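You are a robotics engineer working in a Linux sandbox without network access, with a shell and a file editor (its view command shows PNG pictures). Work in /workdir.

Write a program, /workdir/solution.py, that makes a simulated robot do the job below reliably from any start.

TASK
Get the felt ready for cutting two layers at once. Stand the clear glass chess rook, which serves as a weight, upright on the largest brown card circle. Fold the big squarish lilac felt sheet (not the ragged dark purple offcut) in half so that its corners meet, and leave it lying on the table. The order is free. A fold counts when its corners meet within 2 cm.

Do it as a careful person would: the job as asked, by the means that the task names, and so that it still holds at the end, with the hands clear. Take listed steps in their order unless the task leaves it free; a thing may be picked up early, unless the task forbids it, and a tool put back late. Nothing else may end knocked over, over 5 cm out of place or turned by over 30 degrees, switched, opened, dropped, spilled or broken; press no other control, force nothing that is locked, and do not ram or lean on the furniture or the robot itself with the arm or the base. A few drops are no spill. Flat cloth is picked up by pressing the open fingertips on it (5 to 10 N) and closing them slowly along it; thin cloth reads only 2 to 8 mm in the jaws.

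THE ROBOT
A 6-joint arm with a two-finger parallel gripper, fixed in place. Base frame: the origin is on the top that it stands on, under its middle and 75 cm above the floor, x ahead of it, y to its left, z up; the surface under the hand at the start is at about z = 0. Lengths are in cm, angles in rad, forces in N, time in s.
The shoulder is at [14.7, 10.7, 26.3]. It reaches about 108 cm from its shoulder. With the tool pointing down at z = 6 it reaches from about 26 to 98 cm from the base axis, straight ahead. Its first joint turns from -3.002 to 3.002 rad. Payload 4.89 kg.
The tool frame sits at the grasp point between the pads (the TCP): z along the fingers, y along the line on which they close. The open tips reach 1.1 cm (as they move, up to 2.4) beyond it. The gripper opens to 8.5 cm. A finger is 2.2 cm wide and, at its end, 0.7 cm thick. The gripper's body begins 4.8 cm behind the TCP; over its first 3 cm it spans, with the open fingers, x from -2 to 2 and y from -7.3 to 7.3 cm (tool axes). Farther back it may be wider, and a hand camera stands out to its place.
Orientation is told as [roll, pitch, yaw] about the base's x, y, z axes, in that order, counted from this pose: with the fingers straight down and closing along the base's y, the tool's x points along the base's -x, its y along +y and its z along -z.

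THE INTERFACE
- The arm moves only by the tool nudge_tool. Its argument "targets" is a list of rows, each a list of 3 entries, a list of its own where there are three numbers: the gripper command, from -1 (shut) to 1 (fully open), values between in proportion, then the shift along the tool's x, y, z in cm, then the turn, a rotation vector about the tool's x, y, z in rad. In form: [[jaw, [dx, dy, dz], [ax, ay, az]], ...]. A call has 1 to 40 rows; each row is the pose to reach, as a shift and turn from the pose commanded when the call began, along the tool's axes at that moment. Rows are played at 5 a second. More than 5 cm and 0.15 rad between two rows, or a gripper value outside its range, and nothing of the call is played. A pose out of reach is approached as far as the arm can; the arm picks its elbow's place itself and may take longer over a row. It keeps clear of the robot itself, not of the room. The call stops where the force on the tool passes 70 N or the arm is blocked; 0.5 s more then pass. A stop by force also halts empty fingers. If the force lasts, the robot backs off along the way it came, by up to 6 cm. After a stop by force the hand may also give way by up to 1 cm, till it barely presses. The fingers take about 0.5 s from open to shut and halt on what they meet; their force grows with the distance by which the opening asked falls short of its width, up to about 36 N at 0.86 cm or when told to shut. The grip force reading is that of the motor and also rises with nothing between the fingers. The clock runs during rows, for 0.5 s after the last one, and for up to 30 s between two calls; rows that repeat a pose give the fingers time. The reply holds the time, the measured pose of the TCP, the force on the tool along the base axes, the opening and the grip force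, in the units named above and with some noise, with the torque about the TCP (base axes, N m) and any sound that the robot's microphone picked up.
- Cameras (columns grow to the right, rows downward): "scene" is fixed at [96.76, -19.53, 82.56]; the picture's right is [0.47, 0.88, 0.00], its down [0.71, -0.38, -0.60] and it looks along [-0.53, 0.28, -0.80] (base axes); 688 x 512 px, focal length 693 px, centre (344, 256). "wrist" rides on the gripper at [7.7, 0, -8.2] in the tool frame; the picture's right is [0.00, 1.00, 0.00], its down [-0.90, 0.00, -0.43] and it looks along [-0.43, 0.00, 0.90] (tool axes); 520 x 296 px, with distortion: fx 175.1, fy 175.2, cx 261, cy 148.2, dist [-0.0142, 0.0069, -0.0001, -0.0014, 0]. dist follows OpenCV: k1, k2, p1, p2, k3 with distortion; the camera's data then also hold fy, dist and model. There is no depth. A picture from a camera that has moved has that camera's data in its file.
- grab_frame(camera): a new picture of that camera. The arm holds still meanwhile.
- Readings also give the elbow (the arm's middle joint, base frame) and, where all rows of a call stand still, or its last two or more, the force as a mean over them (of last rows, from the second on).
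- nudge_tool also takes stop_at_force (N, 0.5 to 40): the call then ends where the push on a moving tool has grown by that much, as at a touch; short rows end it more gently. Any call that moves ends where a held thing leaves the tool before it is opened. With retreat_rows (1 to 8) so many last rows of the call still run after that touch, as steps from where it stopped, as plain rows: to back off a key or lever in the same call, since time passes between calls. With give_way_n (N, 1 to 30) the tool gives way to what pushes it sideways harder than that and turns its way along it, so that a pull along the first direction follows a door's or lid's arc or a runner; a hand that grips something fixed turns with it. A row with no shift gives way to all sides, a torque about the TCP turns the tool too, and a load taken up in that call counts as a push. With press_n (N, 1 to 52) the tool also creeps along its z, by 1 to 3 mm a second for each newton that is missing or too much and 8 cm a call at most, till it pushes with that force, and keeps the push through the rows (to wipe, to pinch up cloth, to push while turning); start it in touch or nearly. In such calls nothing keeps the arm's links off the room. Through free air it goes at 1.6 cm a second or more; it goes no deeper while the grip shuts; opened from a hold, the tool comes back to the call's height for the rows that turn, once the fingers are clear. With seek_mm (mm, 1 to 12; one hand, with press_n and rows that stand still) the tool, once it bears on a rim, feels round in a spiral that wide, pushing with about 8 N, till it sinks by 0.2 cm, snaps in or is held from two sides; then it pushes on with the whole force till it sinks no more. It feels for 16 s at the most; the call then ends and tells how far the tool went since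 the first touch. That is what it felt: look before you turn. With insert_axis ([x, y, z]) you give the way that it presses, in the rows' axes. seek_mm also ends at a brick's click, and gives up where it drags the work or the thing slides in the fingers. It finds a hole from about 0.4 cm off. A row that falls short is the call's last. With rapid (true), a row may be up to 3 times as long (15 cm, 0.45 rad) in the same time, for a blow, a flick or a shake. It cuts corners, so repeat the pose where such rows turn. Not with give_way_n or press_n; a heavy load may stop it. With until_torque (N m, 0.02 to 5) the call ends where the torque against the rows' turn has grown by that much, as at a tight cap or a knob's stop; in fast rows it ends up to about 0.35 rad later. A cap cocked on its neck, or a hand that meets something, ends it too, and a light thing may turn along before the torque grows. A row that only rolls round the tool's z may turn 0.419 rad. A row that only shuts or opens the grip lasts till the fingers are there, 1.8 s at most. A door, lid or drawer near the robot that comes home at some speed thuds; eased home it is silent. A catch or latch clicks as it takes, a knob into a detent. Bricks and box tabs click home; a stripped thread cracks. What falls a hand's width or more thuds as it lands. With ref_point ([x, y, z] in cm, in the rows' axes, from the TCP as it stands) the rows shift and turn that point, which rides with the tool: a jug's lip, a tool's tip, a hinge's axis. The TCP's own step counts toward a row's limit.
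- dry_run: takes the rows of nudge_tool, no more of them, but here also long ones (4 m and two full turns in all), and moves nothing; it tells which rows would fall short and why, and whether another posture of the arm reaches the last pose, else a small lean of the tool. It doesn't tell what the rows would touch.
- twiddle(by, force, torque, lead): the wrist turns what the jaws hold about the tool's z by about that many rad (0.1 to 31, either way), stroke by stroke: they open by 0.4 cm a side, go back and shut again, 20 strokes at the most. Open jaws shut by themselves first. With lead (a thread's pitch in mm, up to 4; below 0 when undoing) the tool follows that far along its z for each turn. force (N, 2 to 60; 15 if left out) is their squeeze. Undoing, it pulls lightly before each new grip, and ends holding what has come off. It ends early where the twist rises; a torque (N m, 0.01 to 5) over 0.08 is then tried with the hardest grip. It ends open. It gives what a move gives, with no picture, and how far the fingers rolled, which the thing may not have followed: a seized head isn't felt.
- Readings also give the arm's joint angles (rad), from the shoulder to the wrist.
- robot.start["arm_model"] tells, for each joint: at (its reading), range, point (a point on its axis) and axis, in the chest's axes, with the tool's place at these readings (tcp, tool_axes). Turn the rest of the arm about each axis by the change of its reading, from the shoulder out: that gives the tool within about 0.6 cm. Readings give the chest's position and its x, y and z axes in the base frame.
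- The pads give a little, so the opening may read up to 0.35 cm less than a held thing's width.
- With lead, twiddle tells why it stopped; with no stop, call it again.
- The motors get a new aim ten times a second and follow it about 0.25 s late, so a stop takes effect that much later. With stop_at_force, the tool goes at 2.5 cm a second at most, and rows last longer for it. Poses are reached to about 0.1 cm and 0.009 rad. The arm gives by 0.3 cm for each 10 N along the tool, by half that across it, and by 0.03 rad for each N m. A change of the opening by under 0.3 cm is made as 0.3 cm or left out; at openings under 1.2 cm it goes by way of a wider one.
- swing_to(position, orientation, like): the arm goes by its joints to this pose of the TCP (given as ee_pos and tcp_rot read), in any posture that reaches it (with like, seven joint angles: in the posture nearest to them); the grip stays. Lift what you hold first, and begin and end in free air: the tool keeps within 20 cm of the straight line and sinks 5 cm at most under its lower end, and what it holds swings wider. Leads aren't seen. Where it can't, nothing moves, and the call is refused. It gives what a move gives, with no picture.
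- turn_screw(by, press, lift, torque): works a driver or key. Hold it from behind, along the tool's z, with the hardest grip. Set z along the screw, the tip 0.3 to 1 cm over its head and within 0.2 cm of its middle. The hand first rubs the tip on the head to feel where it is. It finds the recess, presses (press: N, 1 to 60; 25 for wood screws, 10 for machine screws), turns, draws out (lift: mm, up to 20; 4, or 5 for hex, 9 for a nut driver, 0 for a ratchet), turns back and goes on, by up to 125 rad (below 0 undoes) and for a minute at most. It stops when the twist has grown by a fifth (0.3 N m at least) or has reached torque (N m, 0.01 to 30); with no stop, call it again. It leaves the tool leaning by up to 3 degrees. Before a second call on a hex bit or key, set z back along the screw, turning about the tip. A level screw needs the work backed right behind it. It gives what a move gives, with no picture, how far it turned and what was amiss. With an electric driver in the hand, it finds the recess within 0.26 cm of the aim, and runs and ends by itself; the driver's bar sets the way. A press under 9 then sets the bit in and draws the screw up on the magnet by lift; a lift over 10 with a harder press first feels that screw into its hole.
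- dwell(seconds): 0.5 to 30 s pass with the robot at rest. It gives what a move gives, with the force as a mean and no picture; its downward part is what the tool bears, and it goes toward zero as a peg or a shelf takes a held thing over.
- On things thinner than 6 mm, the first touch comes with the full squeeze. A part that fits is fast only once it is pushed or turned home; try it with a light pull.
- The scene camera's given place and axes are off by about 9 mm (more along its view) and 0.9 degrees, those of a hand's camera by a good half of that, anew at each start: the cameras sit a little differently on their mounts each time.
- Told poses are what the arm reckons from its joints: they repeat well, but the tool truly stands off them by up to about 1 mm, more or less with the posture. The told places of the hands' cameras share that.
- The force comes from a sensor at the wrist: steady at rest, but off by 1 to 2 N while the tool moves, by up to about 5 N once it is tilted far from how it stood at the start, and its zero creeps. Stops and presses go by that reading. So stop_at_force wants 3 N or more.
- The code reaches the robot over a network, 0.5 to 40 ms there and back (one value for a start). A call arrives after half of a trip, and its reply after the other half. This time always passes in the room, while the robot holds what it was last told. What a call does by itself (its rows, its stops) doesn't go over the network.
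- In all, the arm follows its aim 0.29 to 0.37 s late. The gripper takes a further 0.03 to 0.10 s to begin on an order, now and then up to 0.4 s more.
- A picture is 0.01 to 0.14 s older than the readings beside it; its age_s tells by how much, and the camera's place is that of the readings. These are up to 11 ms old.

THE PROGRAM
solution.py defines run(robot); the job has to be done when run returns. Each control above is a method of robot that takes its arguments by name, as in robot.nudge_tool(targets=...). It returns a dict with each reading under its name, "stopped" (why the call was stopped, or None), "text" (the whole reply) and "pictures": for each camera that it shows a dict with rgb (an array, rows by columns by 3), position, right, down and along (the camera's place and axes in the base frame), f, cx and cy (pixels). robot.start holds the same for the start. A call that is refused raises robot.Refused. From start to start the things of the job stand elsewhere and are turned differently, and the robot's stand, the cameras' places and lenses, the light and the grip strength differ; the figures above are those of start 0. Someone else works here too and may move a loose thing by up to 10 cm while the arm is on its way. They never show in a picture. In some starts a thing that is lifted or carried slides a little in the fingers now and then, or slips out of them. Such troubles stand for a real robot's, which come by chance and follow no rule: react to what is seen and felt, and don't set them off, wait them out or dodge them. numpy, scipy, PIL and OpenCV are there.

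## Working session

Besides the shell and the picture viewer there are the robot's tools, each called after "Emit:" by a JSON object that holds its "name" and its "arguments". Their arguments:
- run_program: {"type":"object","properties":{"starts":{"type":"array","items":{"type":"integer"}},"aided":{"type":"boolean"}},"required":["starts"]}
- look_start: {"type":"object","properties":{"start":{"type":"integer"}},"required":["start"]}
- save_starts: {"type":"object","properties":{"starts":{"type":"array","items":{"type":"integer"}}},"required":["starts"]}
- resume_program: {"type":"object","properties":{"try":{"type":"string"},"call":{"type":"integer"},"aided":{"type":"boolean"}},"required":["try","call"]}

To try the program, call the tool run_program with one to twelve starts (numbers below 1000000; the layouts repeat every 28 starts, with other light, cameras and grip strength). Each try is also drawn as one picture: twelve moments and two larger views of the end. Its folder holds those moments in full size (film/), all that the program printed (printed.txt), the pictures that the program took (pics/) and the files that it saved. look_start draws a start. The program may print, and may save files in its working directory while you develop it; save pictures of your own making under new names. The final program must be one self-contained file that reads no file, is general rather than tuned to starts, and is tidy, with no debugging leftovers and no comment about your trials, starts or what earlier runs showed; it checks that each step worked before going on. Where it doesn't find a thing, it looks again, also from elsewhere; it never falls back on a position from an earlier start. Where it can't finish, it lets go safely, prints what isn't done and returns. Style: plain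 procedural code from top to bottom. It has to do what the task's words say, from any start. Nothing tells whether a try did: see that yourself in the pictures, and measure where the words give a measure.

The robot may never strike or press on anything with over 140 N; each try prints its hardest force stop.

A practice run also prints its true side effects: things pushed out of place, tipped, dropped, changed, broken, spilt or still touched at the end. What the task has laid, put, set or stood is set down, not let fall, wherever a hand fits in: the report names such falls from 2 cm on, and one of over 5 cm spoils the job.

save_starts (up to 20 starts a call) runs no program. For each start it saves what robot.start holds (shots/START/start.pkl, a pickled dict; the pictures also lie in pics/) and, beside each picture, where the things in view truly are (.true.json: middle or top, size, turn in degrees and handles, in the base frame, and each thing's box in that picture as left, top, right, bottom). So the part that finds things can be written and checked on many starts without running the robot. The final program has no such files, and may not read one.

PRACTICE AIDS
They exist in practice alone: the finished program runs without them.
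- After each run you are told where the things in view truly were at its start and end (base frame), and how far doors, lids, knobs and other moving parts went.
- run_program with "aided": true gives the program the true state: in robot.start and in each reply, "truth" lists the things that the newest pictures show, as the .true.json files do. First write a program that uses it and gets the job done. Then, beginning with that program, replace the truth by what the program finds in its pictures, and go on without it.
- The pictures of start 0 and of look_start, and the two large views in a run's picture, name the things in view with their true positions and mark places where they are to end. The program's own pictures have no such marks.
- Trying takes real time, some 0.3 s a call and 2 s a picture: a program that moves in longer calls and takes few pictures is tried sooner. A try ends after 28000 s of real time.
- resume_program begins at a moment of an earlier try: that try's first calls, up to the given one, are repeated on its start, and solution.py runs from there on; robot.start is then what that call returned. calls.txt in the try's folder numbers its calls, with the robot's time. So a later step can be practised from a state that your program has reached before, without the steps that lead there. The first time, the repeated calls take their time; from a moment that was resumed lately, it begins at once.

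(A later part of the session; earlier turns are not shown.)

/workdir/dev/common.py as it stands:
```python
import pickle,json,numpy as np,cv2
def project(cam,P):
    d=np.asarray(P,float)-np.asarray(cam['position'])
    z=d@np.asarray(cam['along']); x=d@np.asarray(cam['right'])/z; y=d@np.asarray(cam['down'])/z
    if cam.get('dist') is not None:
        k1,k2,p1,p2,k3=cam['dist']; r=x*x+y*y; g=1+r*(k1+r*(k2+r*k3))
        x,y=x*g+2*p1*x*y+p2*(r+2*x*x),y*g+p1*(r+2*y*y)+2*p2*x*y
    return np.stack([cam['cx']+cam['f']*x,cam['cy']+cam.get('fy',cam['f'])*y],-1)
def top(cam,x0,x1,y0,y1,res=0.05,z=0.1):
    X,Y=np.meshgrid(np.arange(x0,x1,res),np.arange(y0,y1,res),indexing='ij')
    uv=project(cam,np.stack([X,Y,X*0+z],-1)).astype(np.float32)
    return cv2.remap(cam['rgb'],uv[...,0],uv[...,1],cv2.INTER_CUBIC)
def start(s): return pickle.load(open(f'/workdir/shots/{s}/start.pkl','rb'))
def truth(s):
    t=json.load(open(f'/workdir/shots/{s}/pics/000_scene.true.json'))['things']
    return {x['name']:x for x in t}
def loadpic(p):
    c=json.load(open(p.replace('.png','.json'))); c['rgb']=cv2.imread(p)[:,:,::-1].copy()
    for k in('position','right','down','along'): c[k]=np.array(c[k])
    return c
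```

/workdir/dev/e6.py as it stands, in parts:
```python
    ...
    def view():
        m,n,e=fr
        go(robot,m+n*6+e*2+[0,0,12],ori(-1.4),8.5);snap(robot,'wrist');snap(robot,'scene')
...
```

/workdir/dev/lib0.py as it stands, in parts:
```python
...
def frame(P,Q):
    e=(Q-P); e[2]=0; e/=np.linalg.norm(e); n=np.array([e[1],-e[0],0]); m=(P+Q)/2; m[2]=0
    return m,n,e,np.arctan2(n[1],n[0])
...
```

View /workdir/dev/a.png

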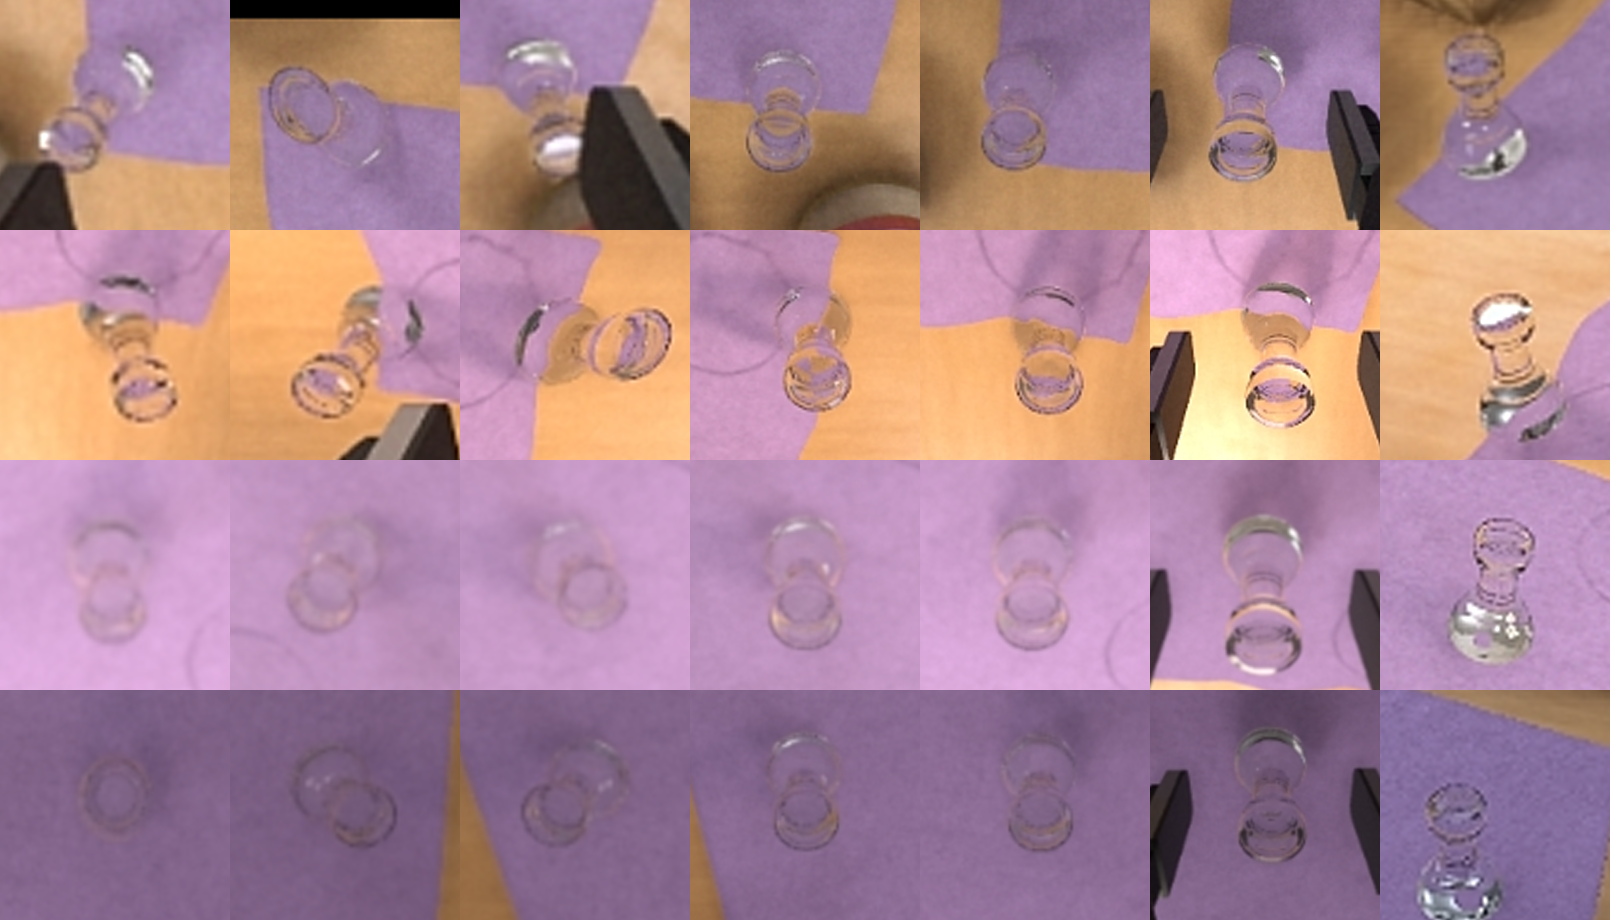

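```bash
mkdir -p /workdir/src && cd /workdir/src && cat > p0_head.py <<'E'
"""Stand the glass rook on the large card circle and fold the lilac felt in half.

Lengths are in cm, angles in rad; the table top is the plane z = 0 of the base frame.
"""
import cv2
import numpy as np
from scipy import ndimage
from scipy.optimize import least_squares
from scipy.spatial import cKDTree
from scipy.spatial.transform import Rotation

UP = np.array([0.0, 0.0, 1.0])
FINGERS_DOWN = np.diag([-1.0, 1.0, -1.0])
FULL_OPEN = 8.5
FELT_TOP = 0.15

# Foot and crown of the rook as spheroids: place along its axis, radius, half height.
ROOK_PARTS = ((-1.65, 1.38, 0.85), (1.8, 1.02, 0.65))
ROOK_MIDDLE = 2.55
E
cat > p1_cam.py <<'E'


# ---------------------------------------------------------------- geometry and cameras

def unit(vectors):
    return vectors / np.maximum(np.linalg.norm(vectors, axis=-1, keepdims=True), 1e-9)


def heading(angle):
    return np.stack([np.cos(angle), np.sin(angle)], -1)


def bearing(vector):
    return float(np.arctan2(vector[1], vector[0]))


def turned(points, angle):
    """Points of the plane, turned about the origin."""
    x, y = np.moveaxis(np.asarray(points, float), -1, 0)
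    return np.stack([x * np.cos(angle) - y * np.sin(angle),
                     x * np.sin(angle) + y * np.cos(angle)], -1)


def at_height(points, z):
    points = np.asarray(points, float)[..., :2]
    return np.concatenate([points, np.broadcast_to(z, points.shape[:-1])[..., None]], -1)


def grid(centre, reach, step):
    offsets = np.arange(-reach, reach + step / 2, step)
    return np.stack(np.meshgrid(offsets, offsets, indexing="ij"), -1) + centre[:2]


def distorted(pic, x, y):
    if pic.get("dist") is None:
        return x, y
    k1, k2, p1, p2, k3 = pic["dist"]
    r2 = x * x + y * y
    gain = 1 + r2 * (k1 + r2 * (k2 + r2 * k3))
    return (x * gain + 2 * p1 * x * y + p2 * (r2 + 2 * x * x),
            y * gain + 2 * p2 * x * y + p1 * (r2 + 2 * y * y))


def camera_axes(pic):
    return np.array([pic["right"], pic["down"], pic["along"]], float)


def project(pic, points):
    """Pixels (column, row) of points in the base frame."""
    local = (points - pic["position"]) @ camera_axes(pic).T
    depth = np.maximum(local[..., 2], 0.5)
    x, y = distorted(pic, local[..., 0] / depth, local[..., 1] / depth)
    return np.stack([pic["cx"] + pic["f"] * x, pic["cy"] + pic.get("fy", pic["f"]) * y], -1)


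def on_plane(pic, pixels, z=FELT_TOP):
    """Where the rays through these pixels meet the level plane at height z."""
    seen_x = (pixels[..., 0] - pic["cx"]) / pic["f"]
    seen_y = (pixels[..., 1] - pic["cy"]) / pic.get("fy", pic["f"])
    x, y = seen_x, seen_y
    for _ in range(4):
        bent_x, bent_y = distorted(pic, x, y)
        x, y = x + seen_x - bent_x, y + seen_y - bent_y
    rays = np.stack([x, y, np.ones_like(x)], -1) @ camera_axes(pic)
    length = (z - pic["position"][2]) / np.minimum(rays[..., 2:], -0.02)
    return pic["position"][:2] + rays[..., :2] * length


def remounted(pic, mount):
    """The picture with its camera shifted by mount[:3] and turned by mount[3:], in its own axes."""
    axes = camera_axes(pic)
    right, down, along = Rotation.from_rotvec(mount[3:]).as_matrix().T @ axes
    return dict(pic, position=pic["position"] + mount[:3] @ axes,
                right=right, down=down, along=along)


def sample(image, pixels):
    return ndimage.map_coordinates(image, [pixels[..., 1], pixels[..., 0]], order=1, mode="nearest")


def analysed(pic, on_hand):
    """The picture with its colour maps and with the mask of what the fingers leave in view."""
    rgb = cv2.GaussianBlur(np.asarray(pic["rgb"], np.float32), (0, 0), 0.8)
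    red, green, blue = np.moveaxis(np.log(rgb + 4), -1, 0)
    clear = np.zeros(red.shape, bool)
    clear[3:-3, 3:-3] = True
    if on_hand:
        fingers = (rgb.max(-1) < 85) & (red + blue - 2 * green < 0.3)
        fingers[:int(0.56 * len(fingers))] = False
        fingers = ndimage.binary_opening(fingers, iterations=2)
        clear &= ~ndimage.binary_dilation(fingers, iterations=7)
    # "purple" hardly depends on brightness or on a warm or cold light: wood reads about -0.1,
    # brown card 0.05, the lilac felt 0.55 and dark purple felt 0.85.
    return dict(pic, position=np.asarray(pic["position"], float), smooth=rgb,
                purple=red + blue - 2 * green, cool=blue - red, clear=clear.astype(np.float32))


# ---------------------------------------------------------------- the flat felt

def felt_border(pic):
    """The pixels round the largest lilac patch that is big enough to be the sheet, or None."""
    lilac = (pic["purple"] > 0.3) & (pic["cool"] > -0.25) & (pic["smooth"].max(-1) > 30)
    lilac = ndimage.binary_opening(lilac).astype(np.uint8)
    best, best_area = None, 60.0
    for contour in cv2.findContours(lilac, cv2.RETR_EXTERNAL, cv2.CHAIN_APPROX_NONE)[0]:
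        if len(contour) < 80:
            continue
        inside = cv2.drawContours(np.zeros_like(lilac), [contour], 0, 1, -1) > 0
        purple, cool = np.median(pic["purple"][inside]), np.median(pic["cool"][inside])
        border = contour[:, 0].astype(float)
        shape = on_plane(pic, border).astype(np.float32)
        area = cv2.contourArea(shape)
        compact = area > 0.75 * cv2.contourArea(cv2.convexHull(shape))
        if compact and purple < 0.7 and purple + cool > 0.36 and best_area < area < 900:
            best, best_area = border, area
    return best


def felt_edge(pic):
    """Sub-pixel points on the felt's border, and which of them are not cut off or hidden."""
    border = felt_border(pic)
    if border is None:
        return None
    border = ndimage.gaussian_filter1d(border, 1.0, axis=0, mode="wrap")
    along = ndimage.gaussian_filter1d(border, 2.0, axis=0, order=1, mode="wrap")
    outward = turned(unit(along), np.pi / 2)
    steps = np.linspace(-3, 3, 13)
    across = border[:, None] + outward[:, None] * steps[:, None]
    tint = sample(np.asarray(pic["rgb"], np.float32) @ np.float32([1, -2, 1]), across)
    inner, outer = tint[:, :2].mean(1, keepdims=True), tint[:, -2:].mean(1, keepdims=True)
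    share = np.clip((tint - outer) / np.maximum(inner - outer, 1), 0, 1).mean(1)
    edge = border + outward * ((share - 0.5) * 6.5)[:, None]
    return edge, (sample(pic["clear"], border) > 0.99) & ((inner - outer)[:, 0] > 12)


def felt_middle(pics):
    """The middle of the felt in the picture that shows the most of it, or None."""
    shapes = [on_plane(pic, border).astype(np.float32) for pic in pics
              if (border := felt_border(pic)) is not None]
    if not shapes:
        return None
    moments = cv2.moments(max(shapes, key=cv2.contourArea))
    return np.array([moments["m10"], moments["m01"]]) / moments["m00"]


def off_curve(points, curve):
    """Distances of points from a finely sampled closed curve, and its nearest samples."""
    nearest = cKDTree(curve).query(points)[1]
    normals = turned(unit(np.roll(curve, -2, 0) - np.roll(curve, 2, 0)), np.pi / 2)
    return np.sum((points - curve[nearest]) * normals[nearest], -1), nearest


def fit_mount(pics):
    """The correction of the hand camera's mount that makes its views of the flat felt agree."""
    views = [(pic, *edge) for pic in pics if (edge := felt_edge(pic)) is not None]
    expected = np.array([0.4, 0.4, 0.4, 0.008, 0.008, 0.008])

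    def misfit(mount):
        curves = [on_plane(remounted(pic, mount), edge) for pic, edge, _ in views]
        errors = [0.05 * mount / expected]
        for i, (_, _, seen) in enumerate(views):
            for j in range(len(views)):
                if i != j:
                    gap, nearest = off_curve(curves[i][seen][::4], curves[j])
                    errors.append(gap * views[j][2][nearest])
        return np.concatenate(errors)

    mount = np.zeros(6)
    for loss, scale in (("soft_l1", 0.2), ("cauchy", 0.06)):
        mount = least_squares(misfit, mount, x_scale=expected, loss=loss, f_scale=scale,
                              max_nfev=15).x
    return mount


def flat_outline(pic):
    """The outline of the felt, counter-clockwise in even steps; None unless all of it is in view."""
    edge = felt_edge(pic)
    if edge is None or edge[1].mean() < 0.97:
        return None
    curve = on_plane(pic, edge[0])
    if cv2.contourArea(curve.astype(np.float32), True) < 0:
        curve = curve[::-1]
    curve = np.vstack([curve, curve[:1]])
    run = np.r_[0, np.cumsum(np.linalg.norm(np.diff(curve, axis=0), axis=1))]
    even = np.arange(0, run[-1] - 0.05, 0.1)
    return np.stack([np.interp(even, run, curve[:, k]) for k in (0, 1)], -1)


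def corner_indices(outline):
    """The four points of the outline that span the largest quadrilateral, in its order."""
    box = cv2.boxPoints(cv2.minAreaRect(outline.astype(np.float32)))
    return np.sort(cKDTree(outline).query(box)[1])


# ---------------------------------------------------------------- the card circle

def find_card(pic):
    """Centre and radius of the largest brown disc in view, or None."""
    step = 0.25
    aim = on_plane(pic, np.array([pic["cx"], pic["cy"]]), 0.0)
    places = grid(aim, 50, step)
    pixels = project(pic, at_height(places, 0.0))
    purple, cool = (ndimage.gaussian_filter(sample(pic[name], pixels), 1.0)
                    for name in ("purple", "cool"))
    warm = (cool < -0.38) & (sample(pic["clear"], pixels) > 0.5)
    if not warm.any():
        return None
    discs = []
    for margin in (0.06, 0.09, 0.12):
        brown = warm & (purple > np.median(purple[warm]) + margin) & (purple < 0.25)
        depth = ndimage.distance_transform_edt(ndimage.binary_fill_holes(brown)) * step
        peaks = (depth > 3.0) & (depth == ndimage.maximum_filter(depth, 25))
        discs += [fit_disc(pic, centre, radius) for centre, radius in zip(places[peaks], depth[peaks])]
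    return max((disc for disc in discs if disc), key=lambda disc: disc[1], default=None)


def fit_disc(pic, centre, radius):
    """Refine a guessed disc on its dark-to-light rim; None if the rim is not a circle."""
    spokes = heading(np.linspace(0, 2 * np.pi, 90, endpoint=False))
    green = np.log(pic["smooth"][..., 1] + 4)
    for reach in (2.5, 2.0, 1.2, 0.6):
        radii = radius + np.arange(-reach, reach, 0.05)
        pixels = project(pic, at_height(centre + spokes[:, None] * radii[:, None], 0.0))
        rise = ndimage.gaussian_filter1d(sample(green, pixels), 3, axis=1, order=1)
        rise *= (sample(pic["clear"], pixels) > 0.99) & (sample(pic["cool"], pixels) < -0.3)
        rim = (centre + spokes * radii[rise.argmax(1), None])[rise.max(1) > 0.006]
        if len(rim) < 30:
            return None
        fit = least_squares(lambda c: np.linalg.norm(rim - c[:2], axis=1) - c[2],
                            [*centre, radius], loss="cauchy", f_scale=0.2)
        centre, radius = fit.x[:2], fit.x[2]
    return (centre, radius) if np.sum(np.abs(fit.fun) < 0.25) > 0.55 * len(spokes) else None


# ---------------------------------------------------------------- the glass rook

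def line_maps(pic):
    """Strength (0 to 1) of thin lines and edges, and that times the cosine and sine of twice their
    normal's angle. Faint lines count nearly as much as bold ones, since glass shows only faintly."""
    image = np.log(pic["smooth"] + 10)
    image -= cv2.GaussianBlur(image, (0, 0), 3.0)
    down, right = np.gradient(image, axis=(0, 1))
    xx, yy, xy = (cv2.GaussianBlur(product.sum(-1), (0, 0), 0.8)
                  for product in (right * right, down * down, right * down))
    energy = xx + yy
    scale = pic["clear"] / (energy + 6 * np.percentile(energy[pic["clear"] > 0], 35) + 1e-9)
    return energy * scale, (xx - yy) * scale, 2 * xy * scale


def rook_match(pic, maps, middles, axis):
    """How well a rook with this axis at each of these places explains the lines of the picture,
    and how much of it would be in view."""
    busy, cos2, sin2 = maps
    ring = heading(np.linspace(0, 2 * np.pi, 16, endpoint=False))
    bare = ((pic["purple"] > 0.3) & (pic["cool"] > -0.15) | (pic["cool"] < -0.3)).astype(np.float32)
    scores, seen = [], []
    for offset, radius, half in ROOK_PARTS:
        centres = (middles + axis * offset)[:, None]
        sight = unit(centres - pic["position"])
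        side = unit(np.cross(sight, pic["down"]))
        outward = side * ring[:, :1] + np.cross(sight, side) * ring[:, 1:]
        spoke = radius ** 2 * outward + (half ** 2 - radius ** 2) * (outward @ axis)[..., None] * axis
        rim = centres + spoke / np.sqrt(np.sum(spoke * outward, -1, keepdims=True))
        on, beside = project(pic, rim), project(pic, rim + 0.9 * outward)
        x, y = np.moveaxis(unit(beside - on), -1, 0)
        aligned = sample(cos2, on) * (x * x - y * y) + sample(sin2, on) * 2 * x * y
        clutter = 0.4 * sample(busy, beside) + 0.4 * (1 - sample(bare, beside)) * sample(pic["clear"], beside)
        scores.append((aligned - clutter).mean(1))
        seen.append(sample(pic["clear"], on).mean(1))
    return (np.mean(scores, 0) + np.min(scores, 0)) / 2, np.mean(seen, 0)


def best_rook(pics, near, reach, height=ROOK_MIDDLE, axes=(UP,)):
    """Score, middle and axis of the best match for the rook within reach of a place."""
    maps = [line_maps(pic) for pic in pics]

    def best_of(places, axis):
        middles = at_height(places.reshape(-1, 2), height)
        score, seen = np.sum([rook_match(pic, lines, middles, axis)
                              for pic, lines in zip(pics, maps)], 0)
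        score /= np.maximum(seen, 0.7 * len(pics))
        return score.max(), middles[score.argmax()], axis

    rough = [best_of(grid(near, reach, 0.3), axis) for axis in axes]
    return max((best_of(grid(middle, 0.4, 0.05), axis) for _, middle, axis in rough),
               key=lambda match: match[0])
E
cd ../dev; cat > t4.py <<'E'
from common import start,truth,loadpic
import glob,pickle,time
exec(open('../src/p0_head.py').read()+open('../src/p1_cam.py').read())
np.set_printoptions(precision=2,suppress=True,linewidth=200)
for s in (4,5,6,8):
    tag,pics,t=pickle.load(open(f'../runs/011_start{s}/data.pkl','rb'))[0]
    pics=[analysed(p,True) for p in pics[:3]]
    t0=time.time();m=fit_mount(pics); print(s,m[:3],np.degrees(m[3:]),round(time.time()-t0,1))
    T=np.array(t['lilac felt sheet']['own_corners'])[:,:2]
    for p in pics:
        o=flat_outline(remounted(p,m))
        if o is None: print('  none');continue
        c=o[corner_indices(o)]; c=c[cKDTree(c).query(T)[1]]; print('  ',(c-T).ravel())
for s in (3,4,6,8):
    t=truth(s);rk=np.array(t['glass chess rook']['centre'])
    P=[analysed(loadpic(f),True) for f in sorted(glob.glob(f'../runs/006_start{s}/pics/*wrist.png'))[:10]]
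    m=fit_mount(P[2:5]); print(s,m[:3],np.degrees(m[3:])); P=[remounted(p,m) for p in P]
    t0=time.time(); r=best_rook(P[2:5],felt_middle(P[2:3]),24); print('  wide',r[0].round(2),r[1]-rk,round(time.time()-t0,1),'others',[best_rook(P[2:5],rk[:2]+o,9)[0].round(2).item() for o in ((12,0),(-12,0),(0,-12),(-12,-12),(12,-12))])
    r=best_rook(P[5:7],rk,6); print('  near',r[0].round(2),r[1]-rk,[(lambda r:(r[0].round(2).item(),(r[1]-rk)[:2]))(best_rook([p],rk,6)) for p in P[5:8]])
    c=np.array(t['large card circle']['centre'])
    print('  card',find_card(P[1]),find_card(P[8]),find_card(P[9]),best_rook([P[9]],c,8)[:2])
E
python3 t4.py
```

```text
4 [-0.19 -0.2   0.11] [-0.14 -0.48  0.38] 0.3
  none
   [-0.15  0.69 -0.1   0.32 -0.3   0.03  1.9   1.36]
  none
5 [ 0.16 -0.18  0.37] [-0.16 -0.04 -0.26] 0.3
  none
   [ 0.22  0.54  0.18  0.78 -0.39  0.16  2.28  1.27]
  none
6 [-0.04 -0.12  1.07] [ 0.07  0.47 -0.83] 0.3
  none
   [ 0.1   0.26  0.24  0.36 -0.44  0.1   1.99  1.02]
  none
8 [-0.06  0.57 -0.07] [0.49 0.09 1.07] 0.3
  none
   [-0.15  0.76 -0.19  0.51 -0.41 -0.07  2.    1.41]
  none
3 [ 0.64  0.05 -0.23] [-0.18  0.44 -0.15]
  wide 0.08 [ 0.02 -0.05 -0.05] 1.2 others [0.02, 0.04, 0.07, 0.07, 0.02]
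  near 0.09 [ 0.05  0.05 -0.05] [(0.12, array([ 0.05, -0.  ])), (0.09, array([2.4 , 5.95])), (0.29, array([-0.15, -0.05]))]
  card (array([34.96,  0.06]), np.float64(8.089164635393963)) None (array([34.94,  0.07]), np.float64(8.127627955409878)) (np.float64(0.17397094219111334), array([34.4 , -0.05,  2.55]))
4 [-0.27 -0.29  0.38] [-0.24 -0.31  0.07]
  wide 0.11 [-0.31 -0.21 -0.05] 1.2 others [0.01, 0.0, 0.03, -0.05, 0.03]
  near 0.12 [ 0.1   0.15 -0.05] [(0.18, array([0.1, 0.3])), (0.17, array([-0.25,  0.15])), (0.28, array([-0.15, -0.05]))]
  card (array([40.01,  0.1 ]), np.float64(8.036379029719331)) None (array([39.94,  0.09]), np.float64(8.035013614274545)) (np.float64(0.186003843401075), array([39.65,  0.1 ,  2.55]))
6 [ 0.23 -0.18  1.09] [-0.03 -0.61  1.79]
  wide 0.16 [ 0.27 -0.38 -0.05] 1.2 others [-0.02, 0.04, 0.11, 0.11, 0.03]
  near 0.21 [ 0.1  -0.1  -0.05] [(0.22, array([-0.15,  0.1 ])), (0.23, array([ 0.15, -0.1 ])), (0.36, array([ 0.4 , -0.05]))]
  card (array([35.07,  5.01]), np.float64(8.08566099264636)) None (array([35.09,  4.93]), np.float64(8.13425314708626)) (np.float64(0.29523270632193216), array([35.35,  4.95,  2.55]))
8 [1.57 0.63 0.07] [ 0.28 -6.31 14.4 ]
  wide 0.18 [ 0.15  1.91 -0.05] 1.2 others [-0.01, 0.03, 0.05, 0.03, 0.01]
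  near 0.14 [-0.    0.15 -0.05] [(0.15, array([-0.1, -0.2])), (0.16, array([-0.05,  0.2 ])), (0.39, array([-0.  , -0.15]))]
  card (array([39.99,  0.8 ]), np.float64(8.030587679762242)) None (array([39.9 ,  0.12]), np.float64(8.011216820336259)) (np.float64(0.3188467817401217), array([40.25, -0.  ,  2.55]))
```

```bash
cd /workdir; ls; ls src dev runs; wc -l src/*; cat src/p0_head.py src/p1_cam.py
```

```text
dev
pics
runs
shots
solution.py
src
start0
dev:
a.png
common.py
e1.py
e2.py
e3.py
e4.py
e5.py
e6.py
e7.py
e8.py
e9.py
last.py
lastw.py
lib0.py
mont.py
ov0.png
ov12.png
ov18.png
ov24.png
ov6.png
runrook.py
sheet.py
st.py
t1.py
t2.py
t3.py
t4.py

runs:
003_start6
004_start6
005_start6
006_start3
006_start4
006_start6
006_start8
007_start8
008_start8
009_start4
009_start5
009_start6
009_start8
010_start4
010_start5
010_start6
010_start8
011_start4
011_start5
011_start6
011_start8

src:
p0_head.py
p1_cam.py
   19 src/p0_head.py
  286 src/p1_cam.py
  305 total
"""Stand the glass rook on the large card circle and fold the lilac felt in half.

Lengths are in cm, angles in rad; the table top is the plane z = 0 of the base frame.
"""
import cv2
import numpy as np
from scipy import ndimage
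from scipy.optimize import least_squares
from scipy.spatial import cKDTree
from scipy.spatial.transform import Rotation

UP = np.array([0.0, 0.0, 1.0])
FINGERS_DOWN = np.diag([-1.0, 1.0, -1.0])
FULL_OPEN = 8.5
FELT_TOP = 0.15

# Foot and crown of the rook as spheroids: place along its axis, radius, half height.
ROOK_PARTS = ((-1.65, 1.38, 0.85), (1.8, 1.02, 0.65))
ROOK_MIDDLE = 2.55


# ---------------------------------------------------------------- geometry and cameras

def unit(vectors):
    return vectors / np.maximum(np.linalg.norm(vectors, axis=-1, keepdims=True), 1e-9)


def heading(angle):
    return np.stack([np.cos(angle), np.sin(angle)], -1)


def bearing(vector):
    return float(np.arctan2(vector[1], vector[0]))


def turned(points, angle):
    """Points of the plane, turned about the origin."""
    x, y = np.moveaxis(np.asarray(points, float), -1, 0)
    return np.stack([x * np.cos(angle) - y * np.sin(angle),
                     x * np.sin(angle) + y * np.cos(angle)], -1)


def at_height(points, z):
    points = np.asarray(points, float)[..., :2]
    return np.concatenate([points, np.broadcast_to(z, points.shape[:-1])[..., None]], -1)


def grid(centre, reach, step):
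    offsets = np.arange(-reach, reach + step / 2, step)
    return np.stack(np.meshgrid(offsets, offsets, indexing="ij"), -1) + centre[:2]


def distorted(pic, x, y):
    if pic.get("dist") is None:
        return x, y
    k1, k2, p1, p2, k3 = pic["dist"]
    r2 = x * x + y * y
    gain = 1 + r2 * (k1 + r2 * (k2 + r2 * k3))
    return (x * gain + 2 * p1 * x * y + p2 * (r2 + 2 * x * x),
            y * gain + 2 * p2 * x * y + p1 * (r2 + 2 * y * y))


def camera_axes(pic):
    return np.array([pic["right"], pic["down"], pic["along"]], float)


def project(pic, points):
    """Pixels (column, row) of points in the base frame."""
    local = (points - pic["position"]) @ camera_axes(pic).T
    depth = np.maximum(local[..., 2], 0.5)
    x, y = distorted(pic, local[..., 0] / depth, local[..., 1] / depth)
    return np.stack([pic["cx"] + pic["f"] * x, pic["cy"] + pic.get("fy", pic["f"]) * y], -1)


def on_plane(pic, pixels, z=FELT_TOP):
    """Where the rays through these pixels meet the level plane at height z."""
    seen_x = (pixels[..., 0] - pic["cx"]) / pic["f"]
    seen_y = (pixels[..., 1] - pic["cy"]) / pic.get("fy", pic["f"])
    x, y = seen_x, seen_y
    for _ in range(4):
        bent_x, bent_y = distorted(pic, x, y)
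        x, y = x + seen_x - bent_x, y + seen_y - bent_y
    rays = np.stack([x, y, np.ones_like(x)], -1) @ camera_axes(pic)
    length = (z - pic["position"][2]) / np.minimum(rays[..., 2:], -0.02)
    return pic["position"][:2] + rays[..., :2] * length


def remounted(pic, mount):
    """The picture with its camera shifted by mount[:3] and turned by mount[3:], in its own axes."""
    axes = camera_axes(pic)
    right, down, along = Rotation.from_rotvec(mount[3:]).as_matrix().T @ axes
    return dict(pic, position=pic["position"] + mount[:3] @ axes,
                right=right, down=down, along=along)


def sample(image, pixels):
    return ndimage.map_coordinates(image, [pixels[..., 1], pixels[..., 0]], order=1, mode="nearest")


def analysed(pic, on_hand):
    """The picture with its colour maps and with the mask of what the fingers leave in view."""
    rgb = cv2.GaussianBlur(np.asarray(pic["rgb"], np.float32), (0, 0), 0.8)
    red, green, blue = np.moveaxis(np.log(rgb + 4), -1, 0)
    clear = np.zeros(red.shape, bool)
    clear[3:-3, 3:-3] = True
    if on_hand:
        fingers = (rgb.max(-1) < 85) & (red + blue - 2 * green < 0.3)
        fingers[:int(0.56 * len(fingers))] = False
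        fingers = ndimage.binary_opening(fingers, iterations=2)
        clear &= ~ndimage.binary_dilation(fingers, iterations=7)
    # "purple" hardly depends on brightness or on a warm or cold light: wood reads about -0.1,
    # brown card 0.05, the lilac felt 0.55 and dark purple felt 0.85.
    return dict(pic, position=np.asarray(pic["position"], float), smooth=rgb,
                purple=red + blue - 2 * green, cool=blue - red, clear=clear.astype(np.float32))


# ---------------------------------------------------------------- the flat felt

def felt_border(pic):
    """The pixels round the largest lilac patch that is big enough to be the sheet, or None."""
    lilac = (pic["purple"] > 0.3) & (pic["cool"] > -0.25) & (pic["smooth"].max(-1) > 30)
    lilac = ndimage.binary_opening(lilac).astype(np.uint8)
    best, best_area = None, 60.0
    for contour in cv2.findContours(lilac, cv2.RETR_EXTERNAL, cv2.CHAIN_APPROX_NONE)[0]:
        if len(contour) < 80:
            continue
        inside = cv2.drawContours(np.zeros_like(lilac), [contour], 0, 1, -1) > 0
        purple, cool = np.median(pic["purple"][inside]), np.median(pic["cool"][inside])
        border = contour[:, 0].astype(float)
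        shape = on_plane(pic, border).astype(np.float32)
        area = cv2.contourArea(shape)
        compact = area > 0.75 * cv2.contourArea(cv2.convexHull(shape))
        if compact and purple < 0.7 and purple + cool > 0.36 and best_area < area < 900:
            best, best_area = border, area
    return best


def felt_edge(pic):
    """Sub-pixel points on the felt's border, and which of them are not cut off or hidden."""
    border = felt_border(pic)
    if border is None:
        return None
    border = ndimage.gaussian_filter1d(border, 1.0, axis=0, mode="wrap")
    along = ndimage.gaussian_filter1d(border, 2.0, axis=0, order=1, mode="wrap")
    outward = turned(unit(along), np.pi / 2)
    steps = np.linspace(-3, 3, 13)
    across = border[:, None] + outward[:, None] * steps[:, None]
    tint = sample(np.asarray(pic["rgb"], np.float32) @ np.float32([1, -2, 1]), across)
    inner, outer = tint[:, :2].mean(1, keepdims=True), tint[:, -2:].mean(1, keepdims=True)
    share = np.clip((tint - outer) / np.maximum(inner - outer, 1), 0, 1).mean(1)
    edge = border + outward * ((share - 0.5) * 6.5)[:, None]
    return edge, (sample(pic["clear"], border) > 0.99) & ((inner - outer)[:, 0] > 12)


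def felt_middle(pics):
    """The middle of the felt in the picture that shows the most of it, or None."""
    shapes = [on_plane(pic, border).astype(np.float32) for pic in pics
              if (border := felt_border(pic)) is not None]
    if not shapes:
        return None
    moments = cv2.moments(max(shapes, key=cv2.contourArea))
    return np.array([moments["m10"], moments["m01"]]) / moments["m00"]


def off_curve(points, curve):
    """Distances of points from a finely sampled closed curve, and its nearest samples."""
    nearest = cKDTree(curve).query(points)[1]
    normals = turned(unit(np.roll(curve, -2, 0) - np.roll(curve, 2, 0)), np.pi / 2)
    return np.sum((points - curve[nearest]) * normals[nearest], -1), nearest


def fit_mount(pics):
    """The correction of the hand camera's mount that makes its views of the flat felt agree."""
    views = [(pic, *edge) for pic in pics if (edge := felt_edge(pic)) is not None]
    expected = np.array([0.4, 0.4, 0.4, 0.008, 0.008, 0.008])

    def misfit(mount):
        curves = [on_plane(remounted(pic, mount), edge) for pic, edge, _ in views]
        errors = [0.05 * mount / expected]
        for i, (_, _, seen) in enumerate(views):
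            for j in range(len(views)):
                if i != j:
                    gap, nearest = off_curve(curves[i][seen][::4], curves[j])
                    errors.append(gap * views[j][2][nearest])
        return np.concatenate(errors)

    mount = np.zeros(6)
    for loss, scale in (("soft_l1", 0.2), ("cauchy", 0.06)):
        mount = least_squares(misfit, mount, x_scale=expected, loss=loss, f_scale=scale,
                              max_nfev=15).x
    return mount


def flat_outline(pic):
    """The outline of the felt, counter-clockwise in even steps; None unless all of it is in view."""
    edge = felt_edge(pic)
    if edge is None or edge[1].mean() < 0.97:
        return None
    curve = on_plane(pic, edge[0])
    if cv2.contourArea(curve.astype(np.float32), True) < 0:
        curve = curve[::-1]
    curve = np.vstack([curve, curve[:1]])
    run = np.r_[0, np.cumsum(np.linalg.norm(np.diff(curve, axis=0), axis=1))]
    even = np.arange(0, run[-1] - 0.05, 0.1)
    return np.stack([np.interp(even, run, curve[:, k]) for k in (0, 1)], -1)


def corner_indices(outline):
    """The four points of the outline that span the largest quadrilateral, in its order."""
    box = cv2.boxPoints(cv2.minAreaRect(outline.astype(np.float32)))
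    return np.sort(cKDTree(outline).query(box)[1])


# ---------------------------------------------------------------- the card circle

def find_card(pic):
    """Centre and radius of the largest brown disc in view, or None."""
    step = 0.25
    aim = on_plane(pic, np.array([pic["cx"], pic["cy"]]), 0.0)
    places = grid(aim, 50, step)
    pixels = project(pic, at_height(places, 0.0))
    purple, cool = (ndimage.gaussian_filter(sample(pic[name], pixels), 1.0)
                    for name in ("purple", "cool"))
    warm = (cool < -0.38) & (sample(pic["clear"], pixels) > 0.5)
    if not warm.any():
        return None
    discs = []
    for margin in (0.06, 0.09, 0.12):
        brown = warm & (purple > np.median(purple[warm]) + margin) & (purple < 0.25)
        depth = ndimage.distance_transform_edt(ndimage.binary_fill_holes(brown)) * step
        peaks = (depth > 3.0) & (depth == ndimage.maximum_filter(depth, 25))
        discs += [fit_disc(pic, centre, radius) for centre, radius in zip(places[peaks], depth[peaks])]
    return max((disc for disc in discs if disc), key=lambda disc: disc[1], default=None)


def fit_disc(pic, centre, radius):
    """Refine a guessed disc on its dark-to-light rim; None if the rim is not a circle."""
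    spokes = heading(np.linspace(0, 2 * np.pi, 90, endpoint=False))
    green = np.log(pic["smooth"][..., 1] + 4)
    for reach in (2.5, 2.0, 1.2, 0.6):
        radii = radius + np.arange(-reach, reach, 0.05)
        pixels = project(pic, at_height(centre + spokes[:, None] * radii[:, None], 0.0))
        rise = ndimage.gaussian_filter1d(sample(green, pixels), 3, axis=1, order=1)
        rise *= (sample(pic["clear"], pixels) > 0.99) & (sample(pic["cool"], pixels) < -0.3)
        rim = (centre + spokes * radii[rise.argmax(1), None])[rise.max(1) > 0.006]
        if len(rim) < 30:
            return None
        fit = least_squares(lambda c: np.linalg.norm(rim - c[:2], axis=1) - c[2],
                            [*centre, radius], loss="cauchy", f_scale=0.2)
        centre, radius = fit.x[:2], fit.x[2]
    return (centre, radius) if np.sum(np.abs(fit.fun) < 0.25) > 0.55 * len(spokes) else None


# ---------------------------------------------------------------- the glass rook

def line_maps(pic):
    """Strength (0 to 1) of thin lines and edges, and that times the cosine and sine of twice their
    normal's angle. Faint lines count nearly as much as bold ones, since glass shows only faintly."""
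    image = np.log(pic["smooth"] + 10)
    image -= cv2.GaussianBlur(image, (0, 0), 3.0)
    down, right = np.gradient(image, axis=(0, 1))
    xx, yy, xy = (cv2.GaussianBlur(product.sum(-1), (0, 0), 0.8)
                  for product in (right * right, down * down, right * down))
    energy = xx + yy
    scale = pic["clear"] / (energy + 6 * np.percentile(energy[pic["clear"] > 0], 35) + 1e-9)
    return energy * scale, (xx - yy) * scale, 2 * xy * scale


def rook_match(pic, maps, middles, axis):
    """How well a rook with this axis at each of these places explains the lines of the picture,
    and how much of it would be in view."""
    busy, cos2, sin2 = maps
    ring = heading(np.linspace(0, 2 * np.pi, 16, endpoint=False))
    bare = ((pic["purple"] > 0.3) & (pic["cool"] > -0.15) | (pic["cool"] < -0.3)).astype(np.float32)
    scores, seen = [], []
    for offset, radius, half in ROOK_PARTS:
        centres = (middles + axis * offset)[:, None]
        sight = unit(centres - pic["position"])
        side = unit(np.cross(sight, pic["down"]))
        outward = side * ring[:, :1] + np.cross(sight, side) * ring[:, 1:]
        spoke = radius ** 2 * outward + (half ** 2 - radius ** 2) * (outward @ axis)[..., None] * axis
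        rim = centres + spoke / np.sqrt(np.sum(spoke * outward, -1, keepdims=True))
        on, beside = project(pic, rim), project(pic, rim + 0.9 * outward)
        x, y = np.moveaxis(unit(beside - on), -1, 0)
        aligned = sample(cos2, on) * (x * x - y * y) + sample(sin2, on) * 2 * x * y
        clutter = 0.4 * sample(busy, beside) + 0.4 * (1 - sample(bare, beside)) * sample(pic["clear"], beside)
        scores.append((aligned - clutter).mean(1))
        seen.append(sample(pic["clear"], on).mean(1))
    return (np.mean(scores, 0) + np.min(scores, 0)) / 2, np.mean(seen, 0)


def best_rook(pics, near, reach, height=ROOK_MIDDLE, axes=(UP,)):
    """Score, middle and axis of the best match for the rook within reach of a place."""
    maps = [line_maps(pic) for pic in pics]

    def best_of(places, axis):
        middles = at_height(places.reshape(-1, 2), height)
        score, seen = np.sum([rook_match(pic, lines, middles, axis)
                              for pic, lines in zip(pics, maps)], 0)
        score /= np.maximum(seen, 0.7 * len(pics))
        return score.max(), middles[score.argmax()], axis

    rough = [best_of(grid(near, reach, 0.3), axis) for axis in axes]
    return max((best_of(grid(middle, 0.4, 0.05), axis) for _, middle, axis in rough),
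               key=lambda match: match[0])
```

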